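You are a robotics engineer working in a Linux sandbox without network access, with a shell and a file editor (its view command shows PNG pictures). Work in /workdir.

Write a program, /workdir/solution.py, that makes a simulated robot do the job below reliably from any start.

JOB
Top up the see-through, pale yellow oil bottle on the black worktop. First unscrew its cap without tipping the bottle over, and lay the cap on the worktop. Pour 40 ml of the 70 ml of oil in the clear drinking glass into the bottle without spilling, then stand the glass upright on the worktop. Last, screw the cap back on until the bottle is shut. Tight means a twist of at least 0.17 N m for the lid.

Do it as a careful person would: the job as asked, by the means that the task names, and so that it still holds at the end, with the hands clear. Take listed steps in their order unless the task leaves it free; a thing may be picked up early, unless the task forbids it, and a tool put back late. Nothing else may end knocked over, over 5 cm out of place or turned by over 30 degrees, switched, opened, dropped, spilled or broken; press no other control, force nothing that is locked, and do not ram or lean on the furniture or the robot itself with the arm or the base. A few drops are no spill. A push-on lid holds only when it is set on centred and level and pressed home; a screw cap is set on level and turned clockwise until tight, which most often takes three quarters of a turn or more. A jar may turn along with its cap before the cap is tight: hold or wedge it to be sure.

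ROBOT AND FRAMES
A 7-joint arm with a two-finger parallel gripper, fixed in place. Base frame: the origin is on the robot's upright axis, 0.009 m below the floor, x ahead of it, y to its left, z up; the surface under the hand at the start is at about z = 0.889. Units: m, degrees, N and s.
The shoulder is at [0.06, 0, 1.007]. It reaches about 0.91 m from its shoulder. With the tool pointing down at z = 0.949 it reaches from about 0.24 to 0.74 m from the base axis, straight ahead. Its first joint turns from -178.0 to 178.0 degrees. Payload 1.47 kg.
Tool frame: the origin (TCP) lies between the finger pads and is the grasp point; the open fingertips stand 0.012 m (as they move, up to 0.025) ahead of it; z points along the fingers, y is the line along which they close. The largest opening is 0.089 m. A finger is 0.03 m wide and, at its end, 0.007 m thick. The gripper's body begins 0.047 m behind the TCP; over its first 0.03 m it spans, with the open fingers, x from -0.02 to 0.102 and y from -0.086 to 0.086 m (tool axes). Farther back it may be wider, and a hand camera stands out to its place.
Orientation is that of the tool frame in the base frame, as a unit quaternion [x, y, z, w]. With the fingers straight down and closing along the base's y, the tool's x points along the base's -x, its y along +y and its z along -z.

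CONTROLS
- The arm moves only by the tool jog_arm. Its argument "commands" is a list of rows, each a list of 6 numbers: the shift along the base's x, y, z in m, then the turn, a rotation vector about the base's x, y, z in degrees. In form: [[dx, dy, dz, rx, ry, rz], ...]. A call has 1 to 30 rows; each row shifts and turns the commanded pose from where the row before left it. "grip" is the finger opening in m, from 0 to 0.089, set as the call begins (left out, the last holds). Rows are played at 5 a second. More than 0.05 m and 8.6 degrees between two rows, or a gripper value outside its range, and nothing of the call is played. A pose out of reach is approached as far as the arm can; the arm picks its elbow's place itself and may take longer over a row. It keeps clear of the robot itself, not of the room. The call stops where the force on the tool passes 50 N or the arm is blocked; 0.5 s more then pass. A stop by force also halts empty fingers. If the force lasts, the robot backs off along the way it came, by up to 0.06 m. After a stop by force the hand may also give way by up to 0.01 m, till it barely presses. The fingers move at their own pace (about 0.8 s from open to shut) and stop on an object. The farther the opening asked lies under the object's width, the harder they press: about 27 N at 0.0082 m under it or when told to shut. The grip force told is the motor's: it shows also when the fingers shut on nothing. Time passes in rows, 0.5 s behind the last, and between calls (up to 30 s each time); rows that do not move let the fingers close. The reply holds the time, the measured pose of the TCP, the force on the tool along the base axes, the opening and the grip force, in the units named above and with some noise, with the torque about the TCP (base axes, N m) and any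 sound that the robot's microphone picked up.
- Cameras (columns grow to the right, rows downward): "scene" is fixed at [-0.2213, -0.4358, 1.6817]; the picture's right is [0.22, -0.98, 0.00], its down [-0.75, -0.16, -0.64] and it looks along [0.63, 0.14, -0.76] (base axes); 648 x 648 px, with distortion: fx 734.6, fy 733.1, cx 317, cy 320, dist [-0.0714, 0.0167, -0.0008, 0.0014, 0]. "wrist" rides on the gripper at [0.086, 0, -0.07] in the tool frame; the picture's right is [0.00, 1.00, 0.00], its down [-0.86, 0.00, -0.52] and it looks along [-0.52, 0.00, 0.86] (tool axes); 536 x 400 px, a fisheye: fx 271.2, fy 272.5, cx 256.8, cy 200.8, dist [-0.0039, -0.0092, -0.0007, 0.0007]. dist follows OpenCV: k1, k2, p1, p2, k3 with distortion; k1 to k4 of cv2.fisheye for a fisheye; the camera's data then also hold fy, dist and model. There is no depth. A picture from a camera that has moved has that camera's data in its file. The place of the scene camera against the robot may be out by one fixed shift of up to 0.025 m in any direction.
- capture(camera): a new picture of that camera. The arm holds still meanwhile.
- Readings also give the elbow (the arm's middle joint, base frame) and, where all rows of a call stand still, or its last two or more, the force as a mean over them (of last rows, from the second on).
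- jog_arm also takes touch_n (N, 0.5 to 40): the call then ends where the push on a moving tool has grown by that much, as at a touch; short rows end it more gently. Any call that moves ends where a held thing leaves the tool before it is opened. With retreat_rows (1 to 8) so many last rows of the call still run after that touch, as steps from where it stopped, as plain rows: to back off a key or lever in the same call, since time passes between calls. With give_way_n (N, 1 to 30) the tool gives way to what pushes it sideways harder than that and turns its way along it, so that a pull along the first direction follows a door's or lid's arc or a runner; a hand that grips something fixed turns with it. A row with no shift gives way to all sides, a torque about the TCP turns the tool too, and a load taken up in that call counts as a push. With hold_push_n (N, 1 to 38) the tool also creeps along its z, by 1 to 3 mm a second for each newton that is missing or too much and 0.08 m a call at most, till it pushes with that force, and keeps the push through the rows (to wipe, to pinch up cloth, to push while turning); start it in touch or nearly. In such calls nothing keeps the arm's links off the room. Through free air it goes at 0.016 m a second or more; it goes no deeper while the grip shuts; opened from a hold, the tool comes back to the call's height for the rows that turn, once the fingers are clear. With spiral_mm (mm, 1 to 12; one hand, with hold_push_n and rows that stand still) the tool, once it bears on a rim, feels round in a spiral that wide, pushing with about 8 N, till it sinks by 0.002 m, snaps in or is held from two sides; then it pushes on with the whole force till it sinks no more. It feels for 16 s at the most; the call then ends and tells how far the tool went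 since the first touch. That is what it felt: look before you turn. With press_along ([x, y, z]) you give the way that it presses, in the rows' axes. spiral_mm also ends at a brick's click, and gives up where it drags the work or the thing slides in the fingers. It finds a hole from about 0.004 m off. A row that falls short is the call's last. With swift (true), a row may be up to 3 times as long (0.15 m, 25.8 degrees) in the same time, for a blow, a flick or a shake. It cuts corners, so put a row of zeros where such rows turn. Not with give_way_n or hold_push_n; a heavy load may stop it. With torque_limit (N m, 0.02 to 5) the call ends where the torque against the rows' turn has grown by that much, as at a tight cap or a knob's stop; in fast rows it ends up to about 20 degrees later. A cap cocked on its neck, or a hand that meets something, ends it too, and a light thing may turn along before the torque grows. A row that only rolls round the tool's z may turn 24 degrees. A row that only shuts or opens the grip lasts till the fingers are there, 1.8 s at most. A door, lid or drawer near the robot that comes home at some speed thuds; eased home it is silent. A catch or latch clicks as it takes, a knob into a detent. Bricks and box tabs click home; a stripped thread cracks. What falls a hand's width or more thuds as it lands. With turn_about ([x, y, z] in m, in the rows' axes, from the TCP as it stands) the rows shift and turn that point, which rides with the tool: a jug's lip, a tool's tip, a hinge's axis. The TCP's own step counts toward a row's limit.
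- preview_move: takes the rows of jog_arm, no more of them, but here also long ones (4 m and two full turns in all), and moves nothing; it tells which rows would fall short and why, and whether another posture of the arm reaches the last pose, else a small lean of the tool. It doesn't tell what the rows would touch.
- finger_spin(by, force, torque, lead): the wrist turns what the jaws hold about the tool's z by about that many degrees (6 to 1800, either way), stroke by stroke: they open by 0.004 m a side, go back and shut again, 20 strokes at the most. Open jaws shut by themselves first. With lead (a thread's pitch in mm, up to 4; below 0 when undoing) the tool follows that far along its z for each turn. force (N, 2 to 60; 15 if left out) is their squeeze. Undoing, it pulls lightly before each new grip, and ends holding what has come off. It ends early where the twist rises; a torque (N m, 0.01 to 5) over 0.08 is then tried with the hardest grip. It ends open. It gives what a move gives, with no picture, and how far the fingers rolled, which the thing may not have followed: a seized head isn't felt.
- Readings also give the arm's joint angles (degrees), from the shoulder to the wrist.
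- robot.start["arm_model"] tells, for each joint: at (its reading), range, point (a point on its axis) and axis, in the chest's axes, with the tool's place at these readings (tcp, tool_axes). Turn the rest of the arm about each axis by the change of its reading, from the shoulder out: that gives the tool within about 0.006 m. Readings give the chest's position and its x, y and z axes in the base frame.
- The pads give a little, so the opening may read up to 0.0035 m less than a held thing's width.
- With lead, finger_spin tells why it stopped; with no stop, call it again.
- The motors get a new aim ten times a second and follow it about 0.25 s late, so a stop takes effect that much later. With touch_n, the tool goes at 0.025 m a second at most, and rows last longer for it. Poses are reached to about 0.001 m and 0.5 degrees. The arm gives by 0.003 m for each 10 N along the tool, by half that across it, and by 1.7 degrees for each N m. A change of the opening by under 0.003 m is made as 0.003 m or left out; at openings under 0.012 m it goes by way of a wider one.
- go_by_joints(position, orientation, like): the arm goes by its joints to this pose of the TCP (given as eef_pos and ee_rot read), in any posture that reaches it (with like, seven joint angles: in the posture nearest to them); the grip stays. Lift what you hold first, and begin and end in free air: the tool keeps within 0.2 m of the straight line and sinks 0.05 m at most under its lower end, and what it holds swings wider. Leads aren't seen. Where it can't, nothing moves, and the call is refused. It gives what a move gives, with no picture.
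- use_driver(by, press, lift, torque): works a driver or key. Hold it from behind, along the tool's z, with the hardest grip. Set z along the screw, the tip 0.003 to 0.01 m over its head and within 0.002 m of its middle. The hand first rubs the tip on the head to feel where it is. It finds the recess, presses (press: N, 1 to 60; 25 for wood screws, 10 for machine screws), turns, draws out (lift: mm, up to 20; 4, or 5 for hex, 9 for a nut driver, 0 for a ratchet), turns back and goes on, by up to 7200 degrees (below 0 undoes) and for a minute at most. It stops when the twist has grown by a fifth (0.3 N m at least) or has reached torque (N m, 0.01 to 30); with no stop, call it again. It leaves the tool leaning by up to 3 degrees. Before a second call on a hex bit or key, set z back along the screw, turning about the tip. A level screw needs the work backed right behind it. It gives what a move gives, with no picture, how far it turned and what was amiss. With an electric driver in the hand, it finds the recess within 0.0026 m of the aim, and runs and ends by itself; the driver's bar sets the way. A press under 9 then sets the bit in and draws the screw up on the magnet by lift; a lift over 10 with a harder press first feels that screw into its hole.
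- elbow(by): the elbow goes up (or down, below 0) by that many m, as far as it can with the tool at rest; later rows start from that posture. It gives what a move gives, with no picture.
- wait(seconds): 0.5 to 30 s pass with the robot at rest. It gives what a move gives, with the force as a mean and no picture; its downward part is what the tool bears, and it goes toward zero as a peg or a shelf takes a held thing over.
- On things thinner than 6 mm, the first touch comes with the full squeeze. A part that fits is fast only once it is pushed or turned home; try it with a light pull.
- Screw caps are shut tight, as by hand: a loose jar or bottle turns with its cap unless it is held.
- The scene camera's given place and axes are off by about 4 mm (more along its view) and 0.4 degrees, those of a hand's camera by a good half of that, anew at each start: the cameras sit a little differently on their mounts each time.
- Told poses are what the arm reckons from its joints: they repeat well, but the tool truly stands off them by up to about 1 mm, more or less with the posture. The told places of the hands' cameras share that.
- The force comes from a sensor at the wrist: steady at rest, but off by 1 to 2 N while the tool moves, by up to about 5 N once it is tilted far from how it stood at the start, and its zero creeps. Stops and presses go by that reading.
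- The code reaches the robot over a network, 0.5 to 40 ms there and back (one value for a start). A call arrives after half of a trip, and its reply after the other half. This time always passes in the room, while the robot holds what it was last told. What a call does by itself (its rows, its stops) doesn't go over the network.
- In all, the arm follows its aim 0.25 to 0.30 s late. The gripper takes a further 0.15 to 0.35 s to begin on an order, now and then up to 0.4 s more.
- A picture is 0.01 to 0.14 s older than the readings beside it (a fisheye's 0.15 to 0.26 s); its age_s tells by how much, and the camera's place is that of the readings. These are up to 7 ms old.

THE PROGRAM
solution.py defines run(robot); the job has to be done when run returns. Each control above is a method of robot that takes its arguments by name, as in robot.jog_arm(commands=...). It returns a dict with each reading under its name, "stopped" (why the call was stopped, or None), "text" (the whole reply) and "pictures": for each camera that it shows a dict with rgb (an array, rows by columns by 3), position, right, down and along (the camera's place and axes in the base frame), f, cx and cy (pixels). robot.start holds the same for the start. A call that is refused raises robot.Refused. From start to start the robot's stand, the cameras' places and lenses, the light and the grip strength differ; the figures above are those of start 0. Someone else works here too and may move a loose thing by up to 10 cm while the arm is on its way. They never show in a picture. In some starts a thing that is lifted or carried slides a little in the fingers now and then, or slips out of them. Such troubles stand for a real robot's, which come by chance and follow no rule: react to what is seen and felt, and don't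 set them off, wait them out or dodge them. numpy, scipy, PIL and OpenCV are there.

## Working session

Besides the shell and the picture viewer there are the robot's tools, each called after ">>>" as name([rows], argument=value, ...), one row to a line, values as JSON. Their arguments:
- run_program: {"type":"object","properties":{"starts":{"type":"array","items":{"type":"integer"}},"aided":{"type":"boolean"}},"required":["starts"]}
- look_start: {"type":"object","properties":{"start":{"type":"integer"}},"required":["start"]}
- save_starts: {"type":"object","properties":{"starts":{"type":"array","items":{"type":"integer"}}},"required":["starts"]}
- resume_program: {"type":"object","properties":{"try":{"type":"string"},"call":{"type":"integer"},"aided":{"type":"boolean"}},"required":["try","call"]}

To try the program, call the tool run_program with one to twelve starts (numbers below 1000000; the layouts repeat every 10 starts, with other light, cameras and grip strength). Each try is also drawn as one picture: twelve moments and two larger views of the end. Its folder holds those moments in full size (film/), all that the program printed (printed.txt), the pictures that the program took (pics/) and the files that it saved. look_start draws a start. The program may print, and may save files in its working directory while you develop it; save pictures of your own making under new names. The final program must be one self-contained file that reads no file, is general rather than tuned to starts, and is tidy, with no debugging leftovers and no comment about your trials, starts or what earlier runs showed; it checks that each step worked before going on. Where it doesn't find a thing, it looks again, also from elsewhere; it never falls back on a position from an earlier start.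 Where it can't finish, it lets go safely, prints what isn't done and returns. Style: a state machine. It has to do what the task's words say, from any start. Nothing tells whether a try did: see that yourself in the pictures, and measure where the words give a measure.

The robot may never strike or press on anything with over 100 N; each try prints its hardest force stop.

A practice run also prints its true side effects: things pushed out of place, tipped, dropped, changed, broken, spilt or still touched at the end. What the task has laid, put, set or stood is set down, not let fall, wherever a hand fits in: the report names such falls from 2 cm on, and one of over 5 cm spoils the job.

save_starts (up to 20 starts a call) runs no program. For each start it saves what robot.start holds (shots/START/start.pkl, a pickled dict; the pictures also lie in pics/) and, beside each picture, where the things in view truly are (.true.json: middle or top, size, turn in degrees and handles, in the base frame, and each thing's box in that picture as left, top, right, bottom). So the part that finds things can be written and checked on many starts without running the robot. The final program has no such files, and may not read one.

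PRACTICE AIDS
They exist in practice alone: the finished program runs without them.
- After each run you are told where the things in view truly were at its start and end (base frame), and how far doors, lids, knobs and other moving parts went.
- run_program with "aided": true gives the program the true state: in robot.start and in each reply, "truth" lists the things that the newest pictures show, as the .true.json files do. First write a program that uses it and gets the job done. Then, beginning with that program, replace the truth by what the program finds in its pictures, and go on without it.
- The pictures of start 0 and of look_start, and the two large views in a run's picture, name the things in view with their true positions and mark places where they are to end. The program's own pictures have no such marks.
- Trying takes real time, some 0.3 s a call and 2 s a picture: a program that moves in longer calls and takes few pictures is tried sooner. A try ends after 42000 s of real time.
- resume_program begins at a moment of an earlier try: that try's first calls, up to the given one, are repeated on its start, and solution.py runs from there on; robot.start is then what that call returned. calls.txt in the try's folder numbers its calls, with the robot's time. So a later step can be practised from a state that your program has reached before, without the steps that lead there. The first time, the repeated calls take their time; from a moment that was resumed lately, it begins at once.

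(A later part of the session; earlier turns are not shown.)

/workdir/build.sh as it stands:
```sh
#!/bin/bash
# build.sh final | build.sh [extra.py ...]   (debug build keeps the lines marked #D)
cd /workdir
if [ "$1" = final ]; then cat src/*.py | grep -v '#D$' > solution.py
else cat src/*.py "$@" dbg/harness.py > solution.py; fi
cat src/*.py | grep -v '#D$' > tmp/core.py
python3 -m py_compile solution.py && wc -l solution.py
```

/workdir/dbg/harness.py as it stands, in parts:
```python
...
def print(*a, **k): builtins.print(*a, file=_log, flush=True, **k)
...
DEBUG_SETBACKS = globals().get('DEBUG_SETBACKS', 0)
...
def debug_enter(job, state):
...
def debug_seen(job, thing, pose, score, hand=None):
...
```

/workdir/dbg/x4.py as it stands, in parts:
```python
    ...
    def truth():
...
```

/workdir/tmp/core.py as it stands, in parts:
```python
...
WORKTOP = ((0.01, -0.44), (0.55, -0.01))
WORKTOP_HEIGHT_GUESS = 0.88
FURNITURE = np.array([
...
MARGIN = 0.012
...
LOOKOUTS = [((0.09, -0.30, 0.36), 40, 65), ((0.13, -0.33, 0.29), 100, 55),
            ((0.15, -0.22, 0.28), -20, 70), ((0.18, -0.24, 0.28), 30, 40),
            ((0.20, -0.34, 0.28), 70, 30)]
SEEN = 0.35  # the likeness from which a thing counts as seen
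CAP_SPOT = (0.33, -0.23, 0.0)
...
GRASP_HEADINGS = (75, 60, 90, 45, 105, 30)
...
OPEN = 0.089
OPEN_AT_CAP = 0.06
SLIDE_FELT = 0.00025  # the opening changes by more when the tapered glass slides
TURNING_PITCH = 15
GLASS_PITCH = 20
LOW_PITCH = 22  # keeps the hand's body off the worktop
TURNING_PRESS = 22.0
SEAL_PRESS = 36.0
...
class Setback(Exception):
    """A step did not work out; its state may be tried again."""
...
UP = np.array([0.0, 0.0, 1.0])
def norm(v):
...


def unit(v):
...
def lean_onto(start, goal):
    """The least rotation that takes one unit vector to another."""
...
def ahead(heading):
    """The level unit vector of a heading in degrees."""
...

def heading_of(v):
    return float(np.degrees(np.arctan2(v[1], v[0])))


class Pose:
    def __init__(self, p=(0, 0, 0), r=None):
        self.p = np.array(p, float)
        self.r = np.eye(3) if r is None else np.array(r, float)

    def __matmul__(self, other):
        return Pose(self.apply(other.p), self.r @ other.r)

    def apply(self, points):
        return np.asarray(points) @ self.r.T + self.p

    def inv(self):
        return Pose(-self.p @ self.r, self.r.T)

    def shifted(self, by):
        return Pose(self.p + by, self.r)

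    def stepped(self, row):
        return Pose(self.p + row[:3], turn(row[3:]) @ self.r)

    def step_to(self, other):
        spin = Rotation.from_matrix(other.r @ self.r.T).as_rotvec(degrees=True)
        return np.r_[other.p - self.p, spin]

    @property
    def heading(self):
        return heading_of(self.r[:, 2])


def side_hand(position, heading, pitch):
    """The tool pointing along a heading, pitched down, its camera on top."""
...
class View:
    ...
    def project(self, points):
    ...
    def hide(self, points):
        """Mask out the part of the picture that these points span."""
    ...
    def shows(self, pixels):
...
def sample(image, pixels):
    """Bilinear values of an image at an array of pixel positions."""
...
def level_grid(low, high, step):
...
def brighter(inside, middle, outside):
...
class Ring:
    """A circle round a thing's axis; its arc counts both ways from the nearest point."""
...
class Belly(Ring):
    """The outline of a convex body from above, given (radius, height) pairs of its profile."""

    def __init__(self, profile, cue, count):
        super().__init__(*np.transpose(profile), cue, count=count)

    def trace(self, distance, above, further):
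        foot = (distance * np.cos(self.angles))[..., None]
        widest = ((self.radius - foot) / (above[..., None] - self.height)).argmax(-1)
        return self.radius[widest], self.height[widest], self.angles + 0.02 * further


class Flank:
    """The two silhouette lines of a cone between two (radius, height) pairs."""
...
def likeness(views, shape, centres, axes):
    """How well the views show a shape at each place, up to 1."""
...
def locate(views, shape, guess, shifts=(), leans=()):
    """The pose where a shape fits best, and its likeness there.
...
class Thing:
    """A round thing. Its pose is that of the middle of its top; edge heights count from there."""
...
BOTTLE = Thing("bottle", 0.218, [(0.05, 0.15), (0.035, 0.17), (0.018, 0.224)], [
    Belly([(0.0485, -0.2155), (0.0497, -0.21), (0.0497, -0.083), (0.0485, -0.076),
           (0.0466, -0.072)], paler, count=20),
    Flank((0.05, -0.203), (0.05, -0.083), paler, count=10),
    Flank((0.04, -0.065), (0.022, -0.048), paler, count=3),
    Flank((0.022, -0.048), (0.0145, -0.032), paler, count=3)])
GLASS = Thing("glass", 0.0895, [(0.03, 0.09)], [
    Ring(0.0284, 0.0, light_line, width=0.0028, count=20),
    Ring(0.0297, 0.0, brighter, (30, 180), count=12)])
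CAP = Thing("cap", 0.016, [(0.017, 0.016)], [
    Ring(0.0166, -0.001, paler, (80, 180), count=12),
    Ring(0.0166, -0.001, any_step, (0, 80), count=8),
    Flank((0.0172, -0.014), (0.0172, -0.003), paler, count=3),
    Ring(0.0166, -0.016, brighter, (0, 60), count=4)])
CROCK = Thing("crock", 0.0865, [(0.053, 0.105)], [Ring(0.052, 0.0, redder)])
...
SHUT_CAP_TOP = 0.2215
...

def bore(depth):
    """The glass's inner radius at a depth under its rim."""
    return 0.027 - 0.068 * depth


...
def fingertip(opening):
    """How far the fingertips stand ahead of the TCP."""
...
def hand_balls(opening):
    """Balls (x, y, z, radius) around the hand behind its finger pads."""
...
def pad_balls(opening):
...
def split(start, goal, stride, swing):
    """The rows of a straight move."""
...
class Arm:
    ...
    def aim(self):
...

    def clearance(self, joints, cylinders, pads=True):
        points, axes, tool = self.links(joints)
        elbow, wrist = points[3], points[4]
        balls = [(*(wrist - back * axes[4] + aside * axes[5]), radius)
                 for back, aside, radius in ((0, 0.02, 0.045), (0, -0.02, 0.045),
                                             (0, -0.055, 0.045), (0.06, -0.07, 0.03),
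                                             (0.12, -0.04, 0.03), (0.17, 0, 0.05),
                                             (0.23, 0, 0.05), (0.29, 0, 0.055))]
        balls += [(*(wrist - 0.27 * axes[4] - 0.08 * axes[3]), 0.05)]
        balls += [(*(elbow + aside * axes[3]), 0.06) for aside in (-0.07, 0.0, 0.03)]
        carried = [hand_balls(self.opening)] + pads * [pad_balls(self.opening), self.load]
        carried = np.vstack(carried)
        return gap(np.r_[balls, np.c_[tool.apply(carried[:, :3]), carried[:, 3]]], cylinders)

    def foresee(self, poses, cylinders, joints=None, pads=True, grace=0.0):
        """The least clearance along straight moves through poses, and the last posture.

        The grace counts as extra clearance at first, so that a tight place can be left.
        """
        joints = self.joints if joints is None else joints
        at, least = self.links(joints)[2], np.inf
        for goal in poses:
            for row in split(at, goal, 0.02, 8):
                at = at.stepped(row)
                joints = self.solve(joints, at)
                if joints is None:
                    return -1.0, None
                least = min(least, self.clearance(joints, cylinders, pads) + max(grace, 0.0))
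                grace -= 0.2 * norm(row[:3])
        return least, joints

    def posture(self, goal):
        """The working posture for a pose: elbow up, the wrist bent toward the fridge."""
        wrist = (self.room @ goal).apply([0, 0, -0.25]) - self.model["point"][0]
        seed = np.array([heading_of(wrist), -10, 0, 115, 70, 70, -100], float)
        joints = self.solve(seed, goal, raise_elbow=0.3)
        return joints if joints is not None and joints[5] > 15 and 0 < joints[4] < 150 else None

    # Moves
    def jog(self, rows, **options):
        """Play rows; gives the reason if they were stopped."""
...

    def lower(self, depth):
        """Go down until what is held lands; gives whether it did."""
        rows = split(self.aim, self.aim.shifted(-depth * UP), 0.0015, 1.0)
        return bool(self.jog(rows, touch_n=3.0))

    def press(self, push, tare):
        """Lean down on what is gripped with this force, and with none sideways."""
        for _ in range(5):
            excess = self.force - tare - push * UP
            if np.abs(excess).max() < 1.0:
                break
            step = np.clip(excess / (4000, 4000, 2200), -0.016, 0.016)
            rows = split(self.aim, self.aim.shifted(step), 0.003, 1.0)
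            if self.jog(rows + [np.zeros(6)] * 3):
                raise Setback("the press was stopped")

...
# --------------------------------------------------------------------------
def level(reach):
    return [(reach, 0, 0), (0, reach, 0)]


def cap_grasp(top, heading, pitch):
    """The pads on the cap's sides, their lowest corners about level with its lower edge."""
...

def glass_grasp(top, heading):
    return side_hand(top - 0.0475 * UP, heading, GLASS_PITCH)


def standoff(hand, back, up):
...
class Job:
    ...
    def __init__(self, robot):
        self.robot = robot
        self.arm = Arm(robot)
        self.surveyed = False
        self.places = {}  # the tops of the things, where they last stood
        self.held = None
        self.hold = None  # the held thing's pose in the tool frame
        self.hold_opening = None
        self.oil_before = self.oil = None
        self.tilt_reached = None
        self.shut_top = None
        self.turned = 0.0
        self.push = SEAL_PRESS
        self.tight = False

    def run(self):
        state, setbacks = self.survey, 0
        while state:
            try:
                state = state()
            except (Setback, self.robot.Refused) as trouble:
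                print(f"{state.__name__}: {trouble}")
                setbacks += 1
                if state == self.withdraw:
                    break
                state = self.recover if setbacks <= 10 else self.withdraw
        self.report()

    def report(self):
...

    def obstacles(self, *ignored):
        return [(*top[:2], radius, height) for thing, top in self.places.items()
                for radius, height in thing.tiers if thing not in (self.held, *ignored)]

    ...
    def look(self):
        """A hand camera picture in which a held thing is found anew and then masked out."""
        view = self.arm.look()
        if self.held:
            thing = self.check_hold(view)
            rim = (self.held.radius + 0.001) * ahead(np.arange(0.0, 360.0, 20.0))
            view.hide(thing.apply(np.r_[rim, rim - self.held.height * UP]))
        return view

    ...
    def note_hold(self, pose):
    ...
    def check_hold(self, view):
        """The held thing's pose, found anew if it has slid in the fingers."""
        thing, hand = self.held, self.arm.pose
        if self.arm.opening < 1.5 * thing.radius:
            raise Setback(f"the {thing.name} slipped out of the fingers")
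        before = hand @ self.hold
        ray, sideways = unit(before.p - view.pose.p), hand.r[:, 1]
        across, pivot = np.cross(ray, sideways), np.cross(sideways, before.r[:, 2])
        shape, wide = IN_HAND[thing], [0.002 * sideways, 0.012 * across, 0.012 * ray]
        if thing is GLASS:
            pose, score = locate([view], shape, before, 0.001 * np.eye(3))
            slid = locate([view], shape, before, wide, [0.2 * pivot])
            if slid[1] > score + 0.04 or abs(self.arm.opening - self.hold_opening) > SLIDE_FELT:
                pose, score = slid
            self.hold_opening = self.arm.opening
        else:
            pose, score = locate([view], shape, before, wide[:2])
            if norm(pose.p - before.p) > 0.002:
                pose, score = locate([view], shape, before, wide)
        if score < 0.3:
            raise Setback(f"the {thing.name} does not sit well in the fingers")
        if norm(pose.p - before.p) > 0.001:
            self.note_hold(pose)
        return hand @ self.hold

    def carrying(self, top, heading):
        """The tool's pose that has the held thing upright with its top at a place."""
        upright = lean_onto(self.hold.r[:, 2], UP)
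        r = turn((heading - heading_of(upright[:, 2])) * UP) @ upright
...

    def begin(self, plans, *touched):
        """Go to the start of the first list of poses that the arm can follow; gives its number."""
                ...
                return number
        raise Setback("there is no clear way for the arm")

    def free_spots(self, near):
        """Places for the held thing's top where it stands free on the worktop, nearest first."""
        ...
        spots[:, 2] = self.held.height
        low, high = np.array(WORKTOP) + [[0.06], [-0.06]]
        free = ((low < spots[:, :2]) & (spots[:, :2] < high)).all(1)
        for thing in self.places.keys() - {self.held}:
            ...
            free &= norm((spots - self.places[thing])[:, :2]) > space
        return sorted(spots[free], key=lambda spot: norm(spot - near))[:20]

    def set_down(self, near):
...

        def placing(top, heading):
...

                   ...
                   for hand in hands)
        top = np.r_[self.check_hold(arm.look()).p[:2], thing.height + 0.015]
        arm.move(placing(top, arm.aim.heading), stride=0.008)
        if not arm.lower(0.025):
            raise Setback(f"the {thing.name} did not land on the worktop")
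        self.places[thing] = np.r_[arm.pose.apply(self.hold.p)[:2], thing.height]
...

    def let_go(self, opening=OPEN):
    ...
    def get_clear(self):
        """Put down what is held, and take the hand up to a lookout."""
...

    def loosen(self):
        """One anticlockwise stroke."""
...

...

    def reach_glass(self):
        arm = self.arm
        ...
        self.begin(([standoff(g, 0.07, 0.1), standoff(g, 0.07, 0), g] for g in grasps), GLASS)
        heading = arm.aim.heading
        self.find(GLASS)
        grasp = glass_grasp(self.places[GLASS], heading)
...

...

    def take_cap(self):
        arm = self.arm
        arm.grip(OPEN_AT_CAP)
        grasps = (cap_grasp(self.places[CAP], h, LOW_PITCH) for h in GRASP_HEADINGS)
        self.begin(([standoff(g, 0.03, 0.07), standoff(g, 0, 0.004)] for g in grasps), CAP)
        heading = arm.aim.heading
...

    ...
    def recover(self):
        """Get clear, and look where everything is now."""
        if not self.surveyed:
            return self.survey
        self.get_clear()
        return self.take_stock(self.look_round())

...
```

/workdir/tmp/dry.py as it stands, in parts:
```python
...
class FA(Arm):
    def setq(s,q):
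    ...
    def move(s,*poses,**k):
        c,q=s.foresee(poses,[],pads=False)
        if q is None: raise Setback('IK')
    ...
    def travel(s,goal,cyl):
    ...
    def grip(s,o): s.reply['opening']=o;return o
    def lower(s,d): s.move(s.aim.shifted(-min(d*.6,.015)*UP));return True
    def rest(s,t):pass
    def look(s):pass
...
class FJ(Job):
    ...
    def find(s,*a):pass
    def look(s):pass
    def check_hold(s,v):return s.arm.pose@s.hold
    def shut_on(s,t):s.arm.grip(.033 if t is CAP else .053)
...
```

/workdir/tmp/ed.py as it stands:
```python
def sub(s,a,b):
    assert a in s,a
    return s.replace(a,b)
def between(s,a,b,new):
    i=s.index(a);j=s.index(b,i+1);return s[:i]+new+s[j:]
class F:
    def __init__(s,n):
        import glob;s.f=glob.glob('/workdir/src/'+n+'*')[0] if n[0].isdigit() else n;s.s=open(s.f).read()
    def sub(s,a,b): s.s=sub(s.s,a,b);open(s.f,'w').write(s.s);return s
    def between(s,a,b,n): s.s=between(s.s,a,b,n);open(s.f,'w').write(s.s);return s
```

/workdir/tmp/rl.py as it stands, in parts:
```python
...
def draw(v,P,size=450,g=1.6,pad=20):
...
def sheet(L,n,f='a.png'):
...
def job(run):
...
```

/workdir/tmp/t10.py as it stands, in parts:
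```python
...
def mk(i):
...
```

>>> resume_program(try="023_start102", call=208, aided=true)

```text
start 102: the program ran to its end; ended at 392 s after 74 calls; force stops 0; side effects: none; picture: runs/024_start102/film.png
truly, at the start (base frame, m): olive oil bottle middle [0.287, 0.586, 0.985], turned 46.0 degrees; table glass middle [0.339, 0.315, 0.921], turned 46.0 degrees; end worktop top [0.381, 0.362, 0.876], turned -44.0 degrees; calendar magnet middle [-0.114, 0.467, 1.178], turned -44.0 degrees; wooden lid middle [0.148, 0.469, 0.965], turned 46.0 degrees; lid middle [0.287, 0.586, 1.089], turned 46.0 degrees; salt crock middle [0.148, 0.469, 0.913], turned 46.0 degrees
truly, at the end (base frame, m): olive oil bottle middle [0.284, 0.588, 0.985], turned 53.0 degrees; table glass middle [0.339, 0.315, 0.921], turned 46.0 degrees; end worktop top [0.381, 0.362, 0.876], turned -44.0 degrees; lid middle [0.468, 0.426, 0.884], turned -21.0 degrees; kitchen top drawer middle [0.322, 0.43, 0.765], slid to 0.0 (shut 0.0, open 0.405); kitchen upper drawer middle [0.318, 0.426, 0.638], slid to 0.0 (shut 0.0, open 0.405); salt crock middle [0.148, 0.469, 0.913], turned 46.0 degrees; wooden lid middle [0.148, 0.469, 0.965], turned 46.0 degrees; kitchen lower drawer middle [0.318, 0.426, 0.498], slid to 0.0 (shut 0.0, open 0.405)
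truly, parts that move: kitchen top drawer slides from 0 (shut) to 405 (open) mm: 0 at the start, 0 to 0 on the way, 0 at the end; kitchen upper drawer slides from 0 (shut) to 405 (open) mm: 0 at the start, 0 to 0 on the way, 0 at the end; kitchen lower drawer slides from 0 (shut) to 405 (open) mm: 0 at the start, 0 to 0 on the way, 0 at the end
```

```bash
cd /workdir && cut -c1-260 runs/024_start102/log.txt; cd tmp; cat > q4.py <<'E'
from rl import *
arm,rec,V=job('024_start102');L=[]
for n,v in V.items():
    if 'lid' not in v.truth: print('no',n);continue
    c=arm.room.inv().apply(v.truth['lid']['centre'])
    im=draw(v,[c+.024*np.array(list(itertools.product((-1,1),repeat=3)))],200,1.5,0);cv2.putText(im,str(n),(3,14),0,.5,(255,255,0));L.append(im)
sheet(L,7)
E
python3 q4.py
```

```text
   mount [-0.1  0.3 -0.5] room [-0.0039  0.4243  0.876 ] 46.0 err None
[lay_cap] call 208 t 281.8 wall 439
True [ 0.3313 -0.3224  0.0286]
   cap 216 [ 331.2 -334.7   17. ] {'name': 'lid', 'centre': [0.467, 0.43, 0.893], 'size': [0.034, 0.034, 0.016], 'yaw': 21.0, 'tilt': 90, 'foot_top_z': [0.869, 0.916]}
   cap 219 [ 332.6 -336.2   17. ] {'name': 'lid', 'centre': [0.469, 0.43, 0.893], 'size': [0.034, 0.034, 0.016], 'yaw': 21.0, 'tilt': 90, 'foot_top_z': [0.869, 0.917]}
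tour done 237
   cap 240 [ 332.6 -336.2   17. ] {'name': 'lid', 'centre': [0.469, 0.43, 0.893], 'size': [0.034, 0.034, 0.016], 'yaw': 21.0, 'tilt': 90, 'foot_top_z': [0.869, 0.917]}
   cap 243 [ 332.6 -336.2   17. ] {'name': 'lid', 'centre': [0.469, 0.43, 0.893], 'size': [0.034, 0.034, 0.016], 'yaw': 21.0, 'tilt': 90, 'foot_top_z': [0.869, 0.917]}
0.0333
   cap 247 [ 332.6 -336.2   17. ] {'name': 'lid', 'centre': [0.469, 0.43, 0.893], 'size': [0.034, 0.034, 0.016], 'yaw': 21.0, 'tilt': 90, 'foot_top_z': [0.869, 0.916]}
True [ 0.3346 -0.3302  0.029 ]
   cap 251 [ 329.7 -338.9   17. ] {'name': 'lid', 'centre': [0.469, 0.426, 0.893], 'size': [0.034, 0.034, 0.016], 'yaw': -26.0, 'tilt': 176, 'foot_top_z': [0.883, 0.902]}
   cap 255 [ 329.  -338.2    8. ] {'name': 'lid', 'centre': [0.468, 0.426, 0.884], 'size': [0.034, 0.034, 0.016], 'yaw': -21.0, 'tilt': 180, 'foot_top_z': [0.876, 0.892]}
   cap 258 [ 329.  -338.2    8. ] {'name': 'lid', 'centre': [0.468, 0.426, 0.884], 'size': [0.034, 0.034, 0.016], 'yaw': -21.0, 'tilt': 180, 'foot_top_z': [0.876, 0.892]}
tour done 276
   cap 279 [ 329.  -338.2    8. ] {'name': 'lid', 'centre': [0.468, 0.426, 0.884], 'size': [0.034, 0.034, 0.016], 'yaw': -21.0, 'tilt': 180, 'foot_top_z': [0.876, 0.892]}
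   cap 282 [ 329.  -338.2    8. ] {'name': 'lid', 'centre': [0.468, 0.426, 0.884], 'size': [0.034, 0.034, 0.016], 'yaw': -21.0, 'tilt': 180, 'foot_top_z': [0.876, 0.892]}
Not done: 0 ml are poured instead of 40 ml.
Not done: the cap is not screwed back on tight.
calls 282 clock None cpu 1
```

View /workdir/tmp/a.png

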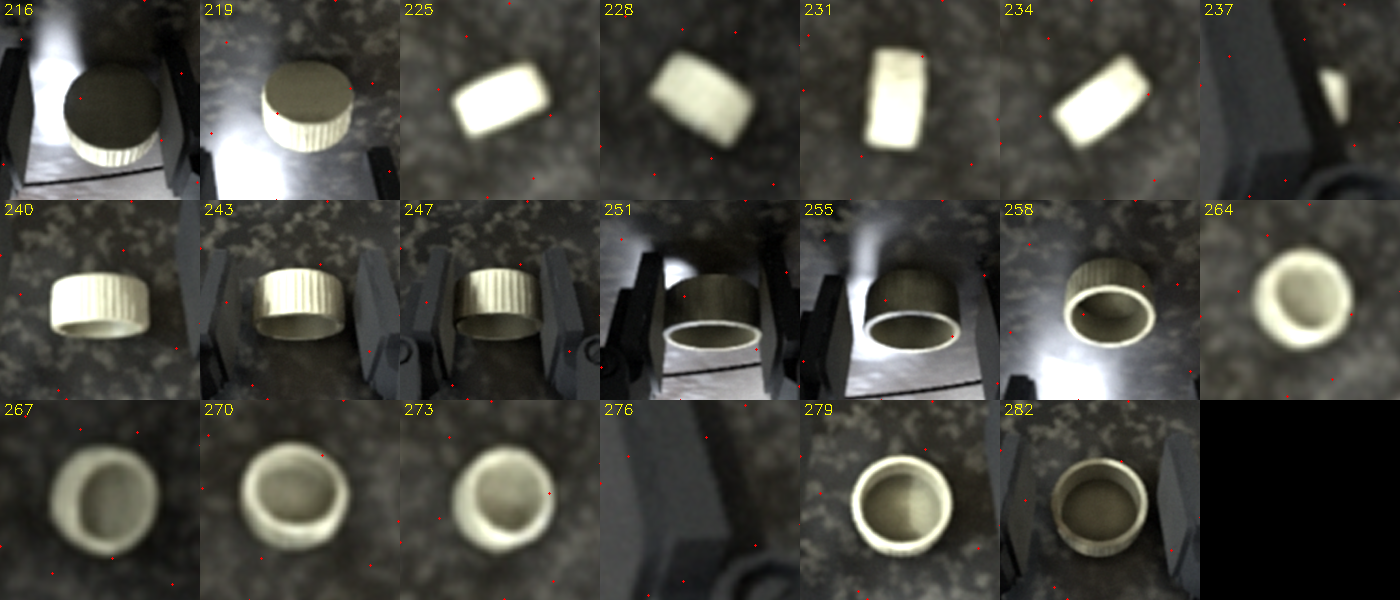

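```bash
cd /workdir/tmp && python3 - <<'E'
from ed import *
F('30').sub("widest = ((self.radius - foot) / (above[..., None] - self.height)).argmax(-1)","widest = ((self.radius - foot) / np.abs(above[..., None] - self.height)).argmax(-1)").sub('The outline of a convex body from above, given','The outline of a convex body, given')
E
cd ..; ./build.sh >/dev/null; cd tmp; cat > q5.py <<'E'
from rl import *
OUT=[Belly([(0.017,-0.0078),(0.017,0.0078)],paler,count=10),Flank((0.0172,-0.007),(0.0172,0.007),paler,count=4)]
HOL=[Ring(0.0142,0.008,lambda *s:-brighter(*s))]
low,high=np.array(WORKTOP);whole=np.diag(np.r_[(high-low)/2,0])[:2];mid=(low+high)/2
def test(run,a,b):
    arm,rec,V=job(run);vs=[v for n,v in V.items() if a<=n<=b];t=time.time();o=[]
    for g in [Pose([*mid,.008])]+[Pose([*mid,.017],lean_onto(UP,ahead(h))) for h in range(0,180,30)]:
        p,s=locate(vs,OUT,g,whole);o.append((s,p))
    s,p=max(o[1:],key=lambda x:x[0]);p,s=locate(vs,OUT,p,level(.003),[.3*np.cross(UP,p.r[:,2])])
    f=o[0][1]
    B=locate(vs,BOTTLE.shape,Pose([.322,-.097,.218]),level(.015))[0]
    onb=locate(vs,CAP.shape,Pose([*B.p[:2],SHUT_CAP_TOP]),.006*np.eye(3))
    print(run,len(vs),[round(x[0],2) for x in o],'flat',f.p,'side',p.p,round(p.heading),round(s,2),'hollow',likeness(vs,HOL,f.p[None],UP[None]),'onbottle',onb[0].p[2].round(4),round(onb[1],2),round(time.time()-t))
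test('024_start102',222,237);test('024_start102',262,276);test('023_start103',216,230);test('023_start103',306,322)
for s in (100,102,104,107,108):test(f'023_start{s}',9,21)
E
python3 q5.py
```

```text
024_start102 5 [0.59, 0.51, 0.48, 0.59, 0.76, 0.63, 0.56] flat [ 0.3362 -0.3391  0.008 ] side [ 0.3337 -0.3366  0.017 ] 80 0.81 hollow [-0.6182] onbottle 0.2145 0.42 4
024_start102 5 [0.85, 0.52, 0.47, 0.5, 0.66, 0.74, 0.76] flat [ 0.3316 -0.3388  0.008 ] side [ 0.3303 -0.3385  0.017 ] 145 0.76 hollow [0.1804] onbottle 0.2139 0.42 4
023_start103 5 [0.9, 0.49, 0.48, 0.49, 0.5, 0.5, 0.58] flat [ 0.2689 -0.1559  0.008 ] side [ 0.2647 -0.1585  0.017 ] 178 0.74 hollow [-0.6606] onbottle 0.2123 0.43 4
023_start103 5 [0.9, 0.47, 0.48, 0.5, 0.49, 0.5, 0.59] flat [ 0.2687 -0.156   0.008 ] side [ 0.2643 -0.1586  0.017 ] 178 0.74 hollow [-0.6614] onbottle 0.2129 0.43 4
023_start100 5 [0.6, 0.53, 0.52, 0.51, 0.52, 0.52, 0.53] flat [ 0.1638 -0.3365  0.008 ] side [ 0.1697 -0.338   0.017 ] 134 0.53 hollow [0.2717] onbottle 0.2219 0.53 4
023_start102 5 [0.53, 0.48, 0.47, 0.49, 0.48, 0.49, 0.51] flat [ 0.1624 -0.3369  0.008 ] side [ 0.1713 -0.3339  0.017 ] 153 0.52 hollow [0.2633] onbottle 0.2232 0.58 4
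023_start104 5 [0.53, 0.5, 0.47, 0.47, 0.49, 0.49, 0.51] flat [ 0.1647 -0.3381  0.008 ] side [ 0.1718 -0.3366  0.017 ] 149 0.51 hollow [0.2191] onbottle 0.2225 0.52 5
023_start107 5 [0.54, 0.49, 0.46, 0.48, 0.48, 0.5, 0.51] flat [ 0.1673 -0.3368  0.008 ] side [ 0.1733 -0.3366  0.017 ] 150 0.51 hollow [0.2152] onbottle 0.2237 0.53 4
023_start108 5 [0.56, 0.51, 0.49, 0.48, 0.49, 0.51, 0.52] flat [ 0.1666 -0.3363  0.008 ] side [ 0.1749 -0.3384  0.017 ] 135 0.53 hollow [0.2668] onbottle 0.2231 0.56 4
```

```bash
cd /workdir/tmp && python3 - <<'E'
from ed import *
F('30').sub("        return self.radius[widest], self.height[widest], self.angles + 0.02 * further","        sense = np.sign(above - self.height.mean())\n        return self.radius[widest], self.height[widest], self.angles + 0.02 * further * sense")
f=F('q5.py').sub("likeness(vs,HOL,f.p[None],UP[None])","np.round([likeness(vs,[Ring(r,0.008,brighter,width=w)],f.p[None],UP[None])[0] for r,w in ((.013,0),(.012,.002),(.011,.004),(.010,.006))],2)").sub("(100,102,104,107,108)","(100,108)")
E
cd ..; ./build.sh >/dev/null; cd tmp; cat >> q5.py <<'E'
# height of the neighbouring worktop
arm,rec,V=job('024_start102');vs=[v for n,v in V.items() if 222<=n<=237]
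for lo,hi in (((.15,-.42),(.5,-.36)),((.15,-.56),(.5,-.47))):
    o=[]
    for z in np.arange(-.012,.0061,.002):
        g=level_grid(lo,hi,.002)+z*UP;I=[sample(v.shade.mean(2),v.project(g)) for v in vs];M=[v.shows(v.project(g)) for v in vs];I=[i-cv2.GaussianBlur(i,(0,0),4) for i in I]
        c=[np.corrcoef(I[a][M[a]&M[b]],I[b][M[a]&M[b]])[0,1] for a,b in itertools.combinations(range(5),2) if (M[a]&M[b]).sum()>500];o.append(f'{z*1000:.0f}:{np.mean(c):.2f}')
    print(*o)
g=level_grid((-.05,-.8),(.65,.05),.002)
sheet([(sample(v.rgb,v.project(g))*(.3+.7*v.shows(v.project(g)))[...,None]*1.6).clip(0,255).astype('u1')[::-1] for v in vs[:4]],4)
E
python3 q5.py
```

```text
024_start102 5 [0.59, 0.57, 0.68, 0.86, 0.76, 0.63, 0.56] flat [ 0.3362 -0.3391  0.008 ] side [ 0.3341 -0.3364  0.017 ] 64 0.87 hollow [0.67 0.72 0.73 0.74] onbottle 0.2145 0.42 5
024_start102 5 [0.85, 0.75, 0.69, 0.63, 0.66, 0.74, 0.76] flat [ 0.3316 -0.3388  0.008 ] side [ 0.3303 -0.3385  0.017 ] 145 0.76 hollow [-0.47 -0.54 -0.56 -0.55] onbottle 0.2139 0.42 5
023_start103 5 [0.9, 0.74, 0.82, 0.83, 0.79, 0.7, 0.67] flat [ 0.2689 -0.1559  0.008 ] side [ 0.2677 -0.1573  0.017 ] 57 0.83 hollow [0.42 0.43 0.43 0.43] onbottle 0.2123 0.43 5
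023_start103 5 [0.9, 0.74, 0.81, 0.83, 0.79, 0.69, 0.67] flat [ 0.2687 -0.156   0.008 ] side [ 0.2671 -0.1578  0.017 ] 58 0.83 hollow [0.43 0.43 0.43 0.43] onbottle 0.2129 0.43 5
023_start100 5 [0.6, 0.54, 0.53, 0.51, 0.53, 0.52, 0.54] flat [ 0.1638 -0.3365  0.008 ] side [ 0.1675 -0.3328  0.017 ] 18 0.55 hollow [-0.25 -0.28 -0.3  -0.31] onbottle 0.2219 0.53 5
023_start108 5 [0.56, 0.51, 0.48, 0.48, 0.49, 0.5, 0.53] flat [ 0.1666 -0.3363  0.008 ] side [ 0.1775 -0.3355  0.017 ] 149 0.53 hollow [-0.26 -0.29 -0.3  -0.3 ] onbottle 0.2231 0.56 5
-12:0.70 -10:0.75 -8:0.79 -6:0.83 -4:0.86 -2:0.88 0:0.89 2:0.90 4:0.89 6:0.87
-12:0.75 -10:0.80 -8:0.85 -6:0.89 -4:0.92 -2:0.94 0:0.96 2:0.96 4:0.96 6:0.95
```

View /workdir/tmp/a.png

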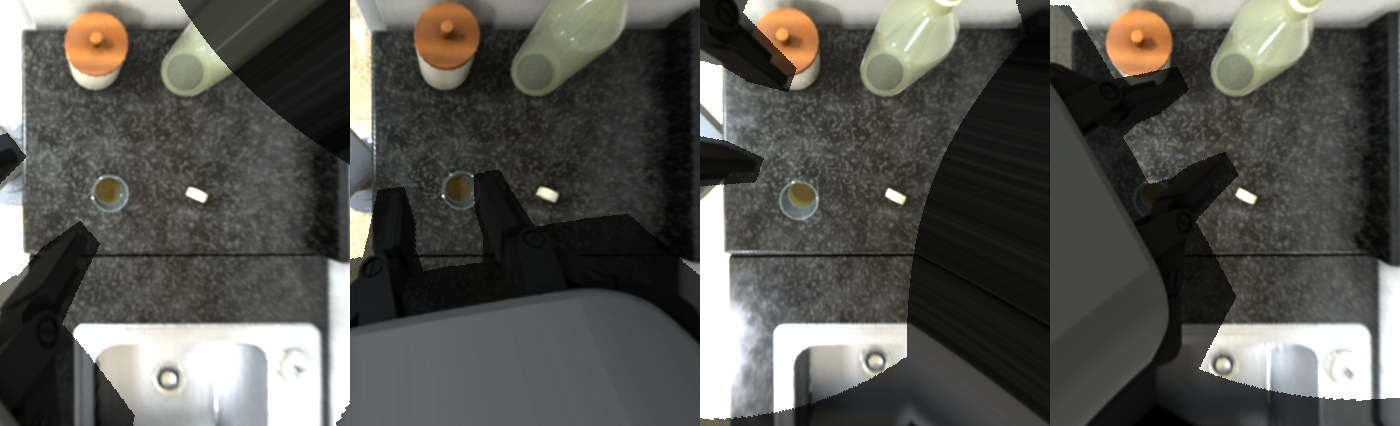

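```bash
cd /workdir/tmp && cp -r ../src ../src_v023 && cat > e_fetch.py <<'E'
from ed import *
h=F('00')
h.sub("WORKTOP_HEIGHT_GUESS","WORKTOP_TO_SINK = ((0.0, -0.57), (0.59, -0.01))\nWORKTOP_HEIGHT_GUESS")
h.sub("OPEN_AT_CAP = 0.06\n","OPEN_AT_CAP = 0.06\nOPEN_AT_FALLEN_CAP = 0.046\n")
h.sub("TURNING_PRESS =","STEEP_PITCH = 105\nTURNING_PRESS =")
t=F('35')
t.sub("\nSHUT_CAP_TOP","""CAP_SILHOUETTE = [  # from the cap's middle, to be seen from any side
    Belly([(0.017, -0.0078), (0.017, 0.0078)], paler, count=10),
    Flank((0.0172, -0.007), (0.0172, 0.007), paler, count=4)]
CAP_FACE = [Ring(0.011, 0.0, brighter, width=0.004)]  # the open side is darker inside

SHUT_CAP_TOP""")
t.sub("def bore(depth):",'''def search(views, shape, area, height, axis=UP):
    """The best pose for a shape anywhere in a level area, and its likeness there."""
    low, high = np.array(area)
    middle = Pose([*(low + high) / 2, height], lean_onto(UP, axis))
    return locate(views, shape, middle, np.diag([*(high - low) / 2, 0])[:2])


def lying_cap(views):
    """The highest point and the axis of a cap that lies on the worktop in any way, or None."""
    flat, flat_score = search(views, CAP_SILHOUETTE, WORKTOP_TO_SINK, CAP.height / 2)
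    side, _ = max((search(views, CAP_SILHOUETTE, WORKTOP_TO_SINK, CAP.radius, ahead(heading))
                   for heading in np.arange(0.0, 180.0, 30.0)), key=lambda found: found[1])
    side, side_score = locate(views, CAP_SILHOUETTE, side, level(0.003),
                              [0.3 * ahead(side.heading + 90)])
    print('   lying', flat.p, flat_score, side.p, side.heading, side_score)  #D
    if max(flat_score, side_score) < 0.68:
        return None
    if side_score > flat_score:
        return side.p * (1, 1, 2), side.r[:, 2]
    top = flat.p * (1, 1, 2)
    return top, UP * np.sign(likeness(views, CAP_FACE, top[None], UP[None]))


def bore(depth):''')
t.sub('CAP = Thing("cap", 0.016, [(0.017, 0.016)]','CAP = Thing("cap", 0.016, [(0.017, 0.03)]')
F('05').sub("def heading_of(v):","def level(reach):\n    return [(reach, 0, 0), (0, reach, 0)]\n\n\ndef heading_of(v):")
a=F('40')
a.sub("    def clearance(self, joints, cylinders, pads=True):\n",'    def clearance(self, joints, cylinders, slack=0.0):\n        """How far the arm is from the room; the pads and their load may come closer by a slack."""\n')
a.sub("""        carried = [hand_balls(self.opening)] + pads * [pad_balls(self.opening), self.load]
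        carried = np.vstack(carried)
""","""        tips = np.r_[pad_balls(self.opening), self.load] - (0, 0, 0, slack)
        carried = np.r_[hand_balls(self.opening), tips]
""")
a.sub("joints=None, pads=True, grace","joints=None, slack=0.0, grace").sub("self.clearance(joints, cylinders, pads)","self.clearance(joints, cylinders, slack)")
a.sub("and 0 < joints[4] < 150 else None\n","""and -60 < joints[4] < 150 else None

    def can_follow(self, poses, cylinders, slack=0.0):
        joints = self.posture(poses[0])
        return joints is not None and self.foresee(poses, cylinders, joints, slack)[0] >= MARGIN
""")
a.between("    def lower(self, depth):","    def press(",'''    def creep(self, goal):
        """Go slowly toward a pose until something touches; gives whether it did."""
        return bool(self.jog(split(self.aim, goal, 0.0015, 1.0), touch_n=3.0))

    def lower(self, depth):
        return self.creep(self.aim.shifted(-depth * UP))

''')
j=F('50')
j.sub("def level(reach):\n    return [(reach, 0, 0), (0, reach, 0)]\n\n\n","")
j.sub("def glass_grasp(",'''def cap_pinch(top, heading, pitch):
    """The ends of the pads on a cap that lies on the worktop in any way."""
    tip = fingertip(2 * CAP.radius)
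    hand = side_hand(top * (1, 1, 0.5), heading, pitch) @ Pose([0.007, 0, 0.008 - tip])
    lowest = hand.apply([(-0.015, 0, tip), (0.015, 0, tip)])[:, 2].min()
    return hand.shifted(max(0.0, 0.002 - lowest) * UP)


def glass_grasp(''')
j.sub("        self.held = None\n        self.hold = None ","        self.cap_axis = UP\n        self.held = None\n        self.hold = None ")
j.sub("        self.surveyed = False\n","        self.surveyed = False\n        self.recoveries = 0\n")
j.between("        state, setbacks = self.survey, 0","        self.report()",'''        state = self.survey
        while state:
            state = debug_enter(self, state)  #D
            try:
                state = state()
            except (Setback, self.robot.Refused) as trouble:
                print(f"{state.__name__}: {trouble}")
                if self.recoveries >= DEBUG_SETBACKS: return  #D
                state = None if state == self.withdraw else self.recover
''')
j.sub('''        if not self.surveyed:
            return self.survey
        self.get_clear()''','''        self.recoveries += 1
        if self.recoveries > 16:
            return self.withdraw
        if not self.surveyed:
            return self.survey
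        self.get_clear()''')
j.sub('''            thing = self.check_hold(view)
''','''            if not self.check_hold(view):
                raise Setback(f"the {self.held.name} does not sit well in the fingers")
''').sub("view.hide(thing.apply(np.r_[rim,","view.hide((self.arm.pose @ self.hold).apply(np.r_[rim,")
j.sub('''"""The held thing's pose, found anew if it has slid in the fingers."""''','''"""Find the held thing anew, as it may have slid in the fingers; gives whether it is seen."""''')
j.between("        if score < 0.3:\n","    def carrying(",'''        if score > 0.3 and norm(pose.p - before.p) > 0.001:
            print('   SLID')  #D
            self.note_hold(pose)
        return score > 0.3

''')
j.between("    def begin(","        raise Setback(\"there is no clear way",'''    def begin(self, plans, *touched, slack=0.0):
        """Go to the start of the first list of poses that the arm can follow; gives its number."""
        for number, plan in enumerate(plans):
            if (self.arm.can_follow(plan, self.obstacles(*touched), slack)
                    and self.arm.travel(plan[0], self.obstacles())):
                return number
''')
j.between("        top = np.r_[self.check_hold(arm.look())","            raise Setback(f\"the {thing.name} did not land",'''        height = 0.015 if self.check_hold(arm.look()) else 0.04
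        top = np.r_[arm.pose.apply(self.hold.p)[:2], thing.height + height]
        arm.move(placing(top, arm.aim.heading), stride=0.008)
        if not arm.lower(height + 0.02):
''')
j.sub("pads=False","slack=1.0")
j.between("        low, high = np.array(WORKTOP)\n        whole","    def loosen(",'''        for thing in (BOTTLE, GLASS, CROCK):
            pose, score = search(views, thing.shape, WORKTOP, thing.height)
            debug_seen(self, thing, pose, score)  #D
            if score < SEEN:
                raise Setback(f"the {thing.name} is not to be seen")
            self.places[thing] = pose.p
        lying = lying_cap(views)
        if not lying:
            guess = Pose([*self.places[BOTTLE][:2], SHUT_CAP_TOP])
            pose, score = locate(views, CAP.shape, guess, 0.006 * np.eye(3))
            debug_seen(self, CAP, pose, score)  #D
            if score < SEEN or pose.p[2] < BOTTLE.height:
                raise Setback("the cap is not to be seen")
            self.places[CAP] = pose.p
            return self.tighten if self.topped_up else self.loosen
        self.places[CAP], self.cap_axis = lying
        in_reach = any(self.arm.can_follow(way, self.obstacles(CAP)) for way in self.ways_to_cap())
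        in_the_way = norm((self.places[CAP] - self.places[GLASS])[:2]) < 0.13
        if self.cap_axis[2] < 0.5 or in_the_way or not in_reach:
            return self.fetch_cap
        return self.take_cap if self.topped_up else self.reach_glass

''')
j.between("    @property\n    def capped","    def obstacles","")
j.sub("    def reach_glass(self):",'''    def fetch_cap(self):
        """Bring a fallen cap to a free place; unless it is upright, roll it over by a quarter."""
        arm, top, axis = self.arm, self.places[CAP], self.cap_axis
        arm.grip(OPEN_AT_FALLEN_CAP)
        on_its_side = abs(axis[2]) < 0.5
        headings = heading_of(axis) + np.arange(0.0, 360.0, 180.0 if on_its_side else 15.0)
        headings = sorted(headings, key=lambda heading: -ahead(heading) @ ahead(60.0))
        ways = list(itertools.product((STEEP_PITCH, 80, 60, 40, LOW_PITCH, 120), headings))
        pinches = [cap_pinch(top, heading, pitch) for pitch, heading in ways]
        choice = self.begin(([pinch @ Pose(-0.06 * UP), pinch] for pinch in pinches),
                            CAP, slack=MARGIN)
        above, pitch = arm.aim, ways[choice][0]
        arm.creep(pinches[choice])
        self.shut_on(CAP)
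        self.held = CAP
        self.note_hold(Pose(top))
        arm.move(above, stride=0.008)

        def hovering(spot, heading, pitch):
            return cap_pinch(spot, heading, pitch).shifted(0.03 * UP)

        ways = list(itertools.product(self.free_spots(CAP_SPOT), GRASP_HEADINGS))
        way = ways[self.begin([hovering(*way, p) for p in (pitch, STEEP_PITCH, LOW_PITCH)]
                              + [cap_pinch(*way, p) for p in (LOW_PITCH, STEEP_PITCH)]
                              for way in ways)]
        if axis[2] < 0.5 and pitch == STEEP_PITCH:
            arm.move(hovering(*way, LOW_PITCH), swing=4.0)
        arm.lower(0.04)
        self.let_go(OPEN_AT_FALLEN_CAP)
        self.places[CAP] = way[0]
        return self.recover

    def reach_glass(self):''')
j.between("    def take_cap(self):","        heading = arm.aim.heading\n        self.find(CAP)",'''    def take_cap(self):
        arm = self.arm
        arm.grip(OPEN_AT_CAP)
        self.begin(self.ways_to_cap(), CAP)
''')
j.sub("    def free_spots(self, near):",'''    def ways_to_cap(self):
        grasps = (cap_grasp(self.places[CAP], heading, LOW_PITCH) for heading in GRASP_HEADINGS)
        return ([standoff(grasp, 0.03, 0.07), standoff(grasp, 0, 0.004)] for grasp in grasps)

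    def free_spots(self, near):''')
j.sub("key=lambda spot: norm(spot - near))[:20]","key=lambda spot: norm(spot - near))")
F('dry.py').sub("pads=False","slack=1.").sub("return s.arm.pose@s.hold","return True").sub("    def rest(s,t):pass","    def creep(s,g): s.move(g)\n    def rest(s,t):pass")
E
python3 e_fetch.py && cd .. && ./build.sh && cd tmp && cat > dry2.py <<'E'
# coverage of fetch_cap
from dry import *
def one(i,top,axis):
    j0=mk(i);j=FJ(j0.robot);j.arm=a=FA(j0.robot);a.reply=dict(a.reply);a.room=j0.arm.room;a.notes=[];j.places=j0.places
    a.setq(a.posture(side_hand(*LOOKOUTS[-1])));j.places[CAP]=top;j.cap_axis=axis;log=[]
    cr=a.creep
    def creep(g): cr(g);log.append(g)
    a.creep=creep;n=0
    try:
        while j.cap_axis[2]<.5 or not any(a.can_follow(w,j.obstacles(CAP)) for w in j.ways_to_cap()) or norm((j.places[CAP]-j.places[GLASS])[:2])<.13:
            n+=1
            if n>6:return 'LOOP'
            st='fetch%d'%n;j.fetch_cap();ax=a.aim.r@log[-1].r.T@j.cap_axis
            j.cap_axis=UP*np.sign(ax[2]) if abs(ax[2])>.7 else unit(ax*(1,1,0));j.places[CAP]=np.r_[j.places[CAP][:2],.016 if abs(ax[2])>.7 else .034]
            st='clear';j.get_clear()
        st='take';j.take_cap()
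    except Setback as e: return f'FAIL {st} held={j.held is not None} {e}'
    return f'ok{n} '+' '.join(a.notes)
rng=np.random.default_rng(int(sys.argv[1]));n=0;R=[]
while n<int(sys.argv[2]):
    i=n%10;P=mk(i).places;p=np.array([.31,-.18])+rng.normal(size=2)*.1
    p[1]=min(p[1],-.019);p[0]=min(p[0],.55)
    for o in (BOTTLE,GLASS,CROCK):
        d=p-P[o][:2]
        if norm(d)<o.radius+.018:p=P[o][:2]+unit(d)*(o.radius+.018)
    if p[1]>-.018 or p[0]<0:continue
    k=rng.integers(3);ax=[UP,-UP,ahead(rng.uniform(0,360))][k];n+=1;t=time.time()
    r=one(i,np.r_[p,.034 if k==2 else .016],ax);R.append(r[:3])
    if len(r)>4 or r=='LOOP':print(i,p.round(3),['up','down','side%.0f'%heading_of(ax)][k],r,round(time.time()-t),flush=True)
import collections;print(collections.Counter(R))
E
time timeout 550 python3 dry2.py 0 60
```

```text
1520 solution.py
1 [ 0.256 -0.144] up FAIL fetch1 held=True there is no clear way for the arm 5
2 [ 0.405 -0.25 ] down FAIL fetch1 held=True there is no clear way for the arm 20
3 [ 0.314 -0.413] side12 FAIL fetch1 held=True there is no clear way for the arm 4
4 [ 0.185 -0.253] up FAIL fetch1 held=True there is no clear way for the arm 4
5 [ 0.377 -0.058] side10 FAIL fetch1 held=False there is no clear way for the arm 0
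6 [ 0.447 -0.247] down FAIL fetch1 held=True there is no clear way for the arm 6
7 [ 0.319 -0.254] down FAIL fetch1 held=True there is no clear way for the arm 16
8 [ 0.264 -0.158] side140 FAIL fetch1 held=False there is no clear way for the arm 0
9 [ 0.276 -0.147] side-171 FAIL fetch1 held=False there is no clear way for the arm 0
0 [ 0.346 -0.245] side-24 FAIL fetch1 held=True there is no clear way for the arm 5
1 [ 0.459 -0.306] side116 FAIL fetch1 held=True there is no clear way for the arm 8
2 [ 0.445 -0.102] side-40 FAIL fetch1 held=False there is no clear way for the arm 0
3 [ 0.456 -0.019] down FAIL fetch1 held=False there is no clear way for the arm 1
6 [ 0.383 -0.124] side19 FAIL fetch1 held=False there is no clear way for the arm 0
7 [ 0.266 -0.297] up FAIL fetch1 held=True there is no clear way for the arm 11
8 [ 0.26  -0.147] side72 FAIL fetch1 held=False there is no clear way for the arm 0
9 [ 0.442 -0.117] side38 FAIL fetch1 held=False there is no clear way for the arm 0
0 [ 0.297 -0.16 ] down FAIL fetch1 held=True there is no clear way for the arm 4
1 [ 0.492 -0.312] down FAIL fetch1 held=True there is no clear way for the arm 11
2 [ 0.404 -0.175] down FAIL fetch1 held=True there is no clear way for the arm 9
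3 [ 0.247 -0.218] down FAIL fetch1 held=True there is no clear way for the arm 4
4 [ 0.193 -0.127] up FAIL fetch1 held=False there is no clear way for the arm 1
5 [ 0.235 -0.019] up FAIL fetch1 held=False there is no clear way for the arm 1
6 [ 0.467 -0.223] side54 FAIL fetch1 held=True there is no clear way for the arm 4
7 [ 0.413 -0.164] side-64 FAIL fetch1 held=False there is no clear way for the arm 0
8 [ 0.208 -0.318] side-28 FAIL fetch1 held=True there is no clear way for the arm 6
9 [ 0.294 -0.287] side159 FAIL fetch1 held=True there is no clear way for the arm 6
0 [ 0.182 -0.251] side-139 FAIL fetch1 held=False there is no clear way for the arm 0
1 [ 0.349 -0.238] side6 FAIL fetch1 held=True there is no clear way for the arm 6
2 [ 0.302 -0.161] side24 FAIL fetch1 held=False there is no clear way for the arm 0
3 [ 0.452 -0.107] side124 FAIL fetch1 held=False there is no clear way for the arm 0
4 [ 0.426 -0.101] up FAIL fetch1 held=True there is no clear way for the arm 7
5 [ 0.167 -0.194] down FAIL fetch1 held=True there is no clear way for the arm 4
6 [ 0.168 -0.154] side-69 FAIL fetch1 held=True there is no clear way for the arm 3
7 [ 0.206 -0.153] down FAIL fetch1 held=True there is no clear way for the arm 4
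8 [ 0.442 -0.181] side133 FAIL fetch1 held=False there is no clear way for the arm 1
9 [ 0.425 -0.417] side-55 FAIL fetch1 held=True there is no clear way for the arm 7
0 [ 0.354 -0.156] up FAIL fetch1 held=False there is no clear way for the arm 1
1 [ 0.342 -0.216] side-61 FAIL fetch1 held=False there is no clear way for the arm 3
4 [ 0.309 -0.329] down FAIL fetch1 held=True there is no clear way for the arm 18
5 [ 0.191 -0.42 ] up FAIL fetch1 held=True there is no clear way for the arm 4
6 [ 0.28  -0.233] side-49 FAIL fetch1 held=True there is no clear way for the arm 5
7 [ 0.305 -0.171] up FAIL take held=False there is no clear way for the arm 0
8 [ 0.475 -0.088] up FAIL fetch1 held=True there is no clear way for the arm 11
9 [ 0.402 -0.143] up FAIL fetch1 held=True there is no clear way for the arm 8
0 [ 0.295 -0.327] down FAIL fetch1 held=True there is no clear way for the arm 10
1 [ 0.286 -0.2  ] side-103 FAIL fetch1 held=True there is no clear way for the arm 5
2 [ 0.371 -0.2  ] side-158 FAIL fetch1 held=False there is no clear way for the arm 0
3 [ 0.262 -0.041] side-171 FAIL fetch1 held=False there is no clear way for the arm 0
4 [ 0.263 -0.374] down FAIL fetch1 held=True there is no clear way for the arm 8
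5 [ 0.305 -0.208] side-8 FAIL fetch1 held=False there is no clear way for the arm 0
6 [ 0.182 -0.239] side-118 FAIL fetch1 held=True there is no clear way for the arm 4
7 [ 0.244 -0.241] up FAIL fetch1 held=True there is no clear way for the arm 8
8 [ 0.389 -0.1  ] down FAIL fetch1 held=False there is no clear way for the arm 1
9 [ 0.262 -0.164] down FAIL fetch1 held=True there is no clear way for the arm 4
Counter({'FAI': 55, 'ok0': 5})
real	4m12.133s
user	4m11.088s
sys	0m0.189s
```

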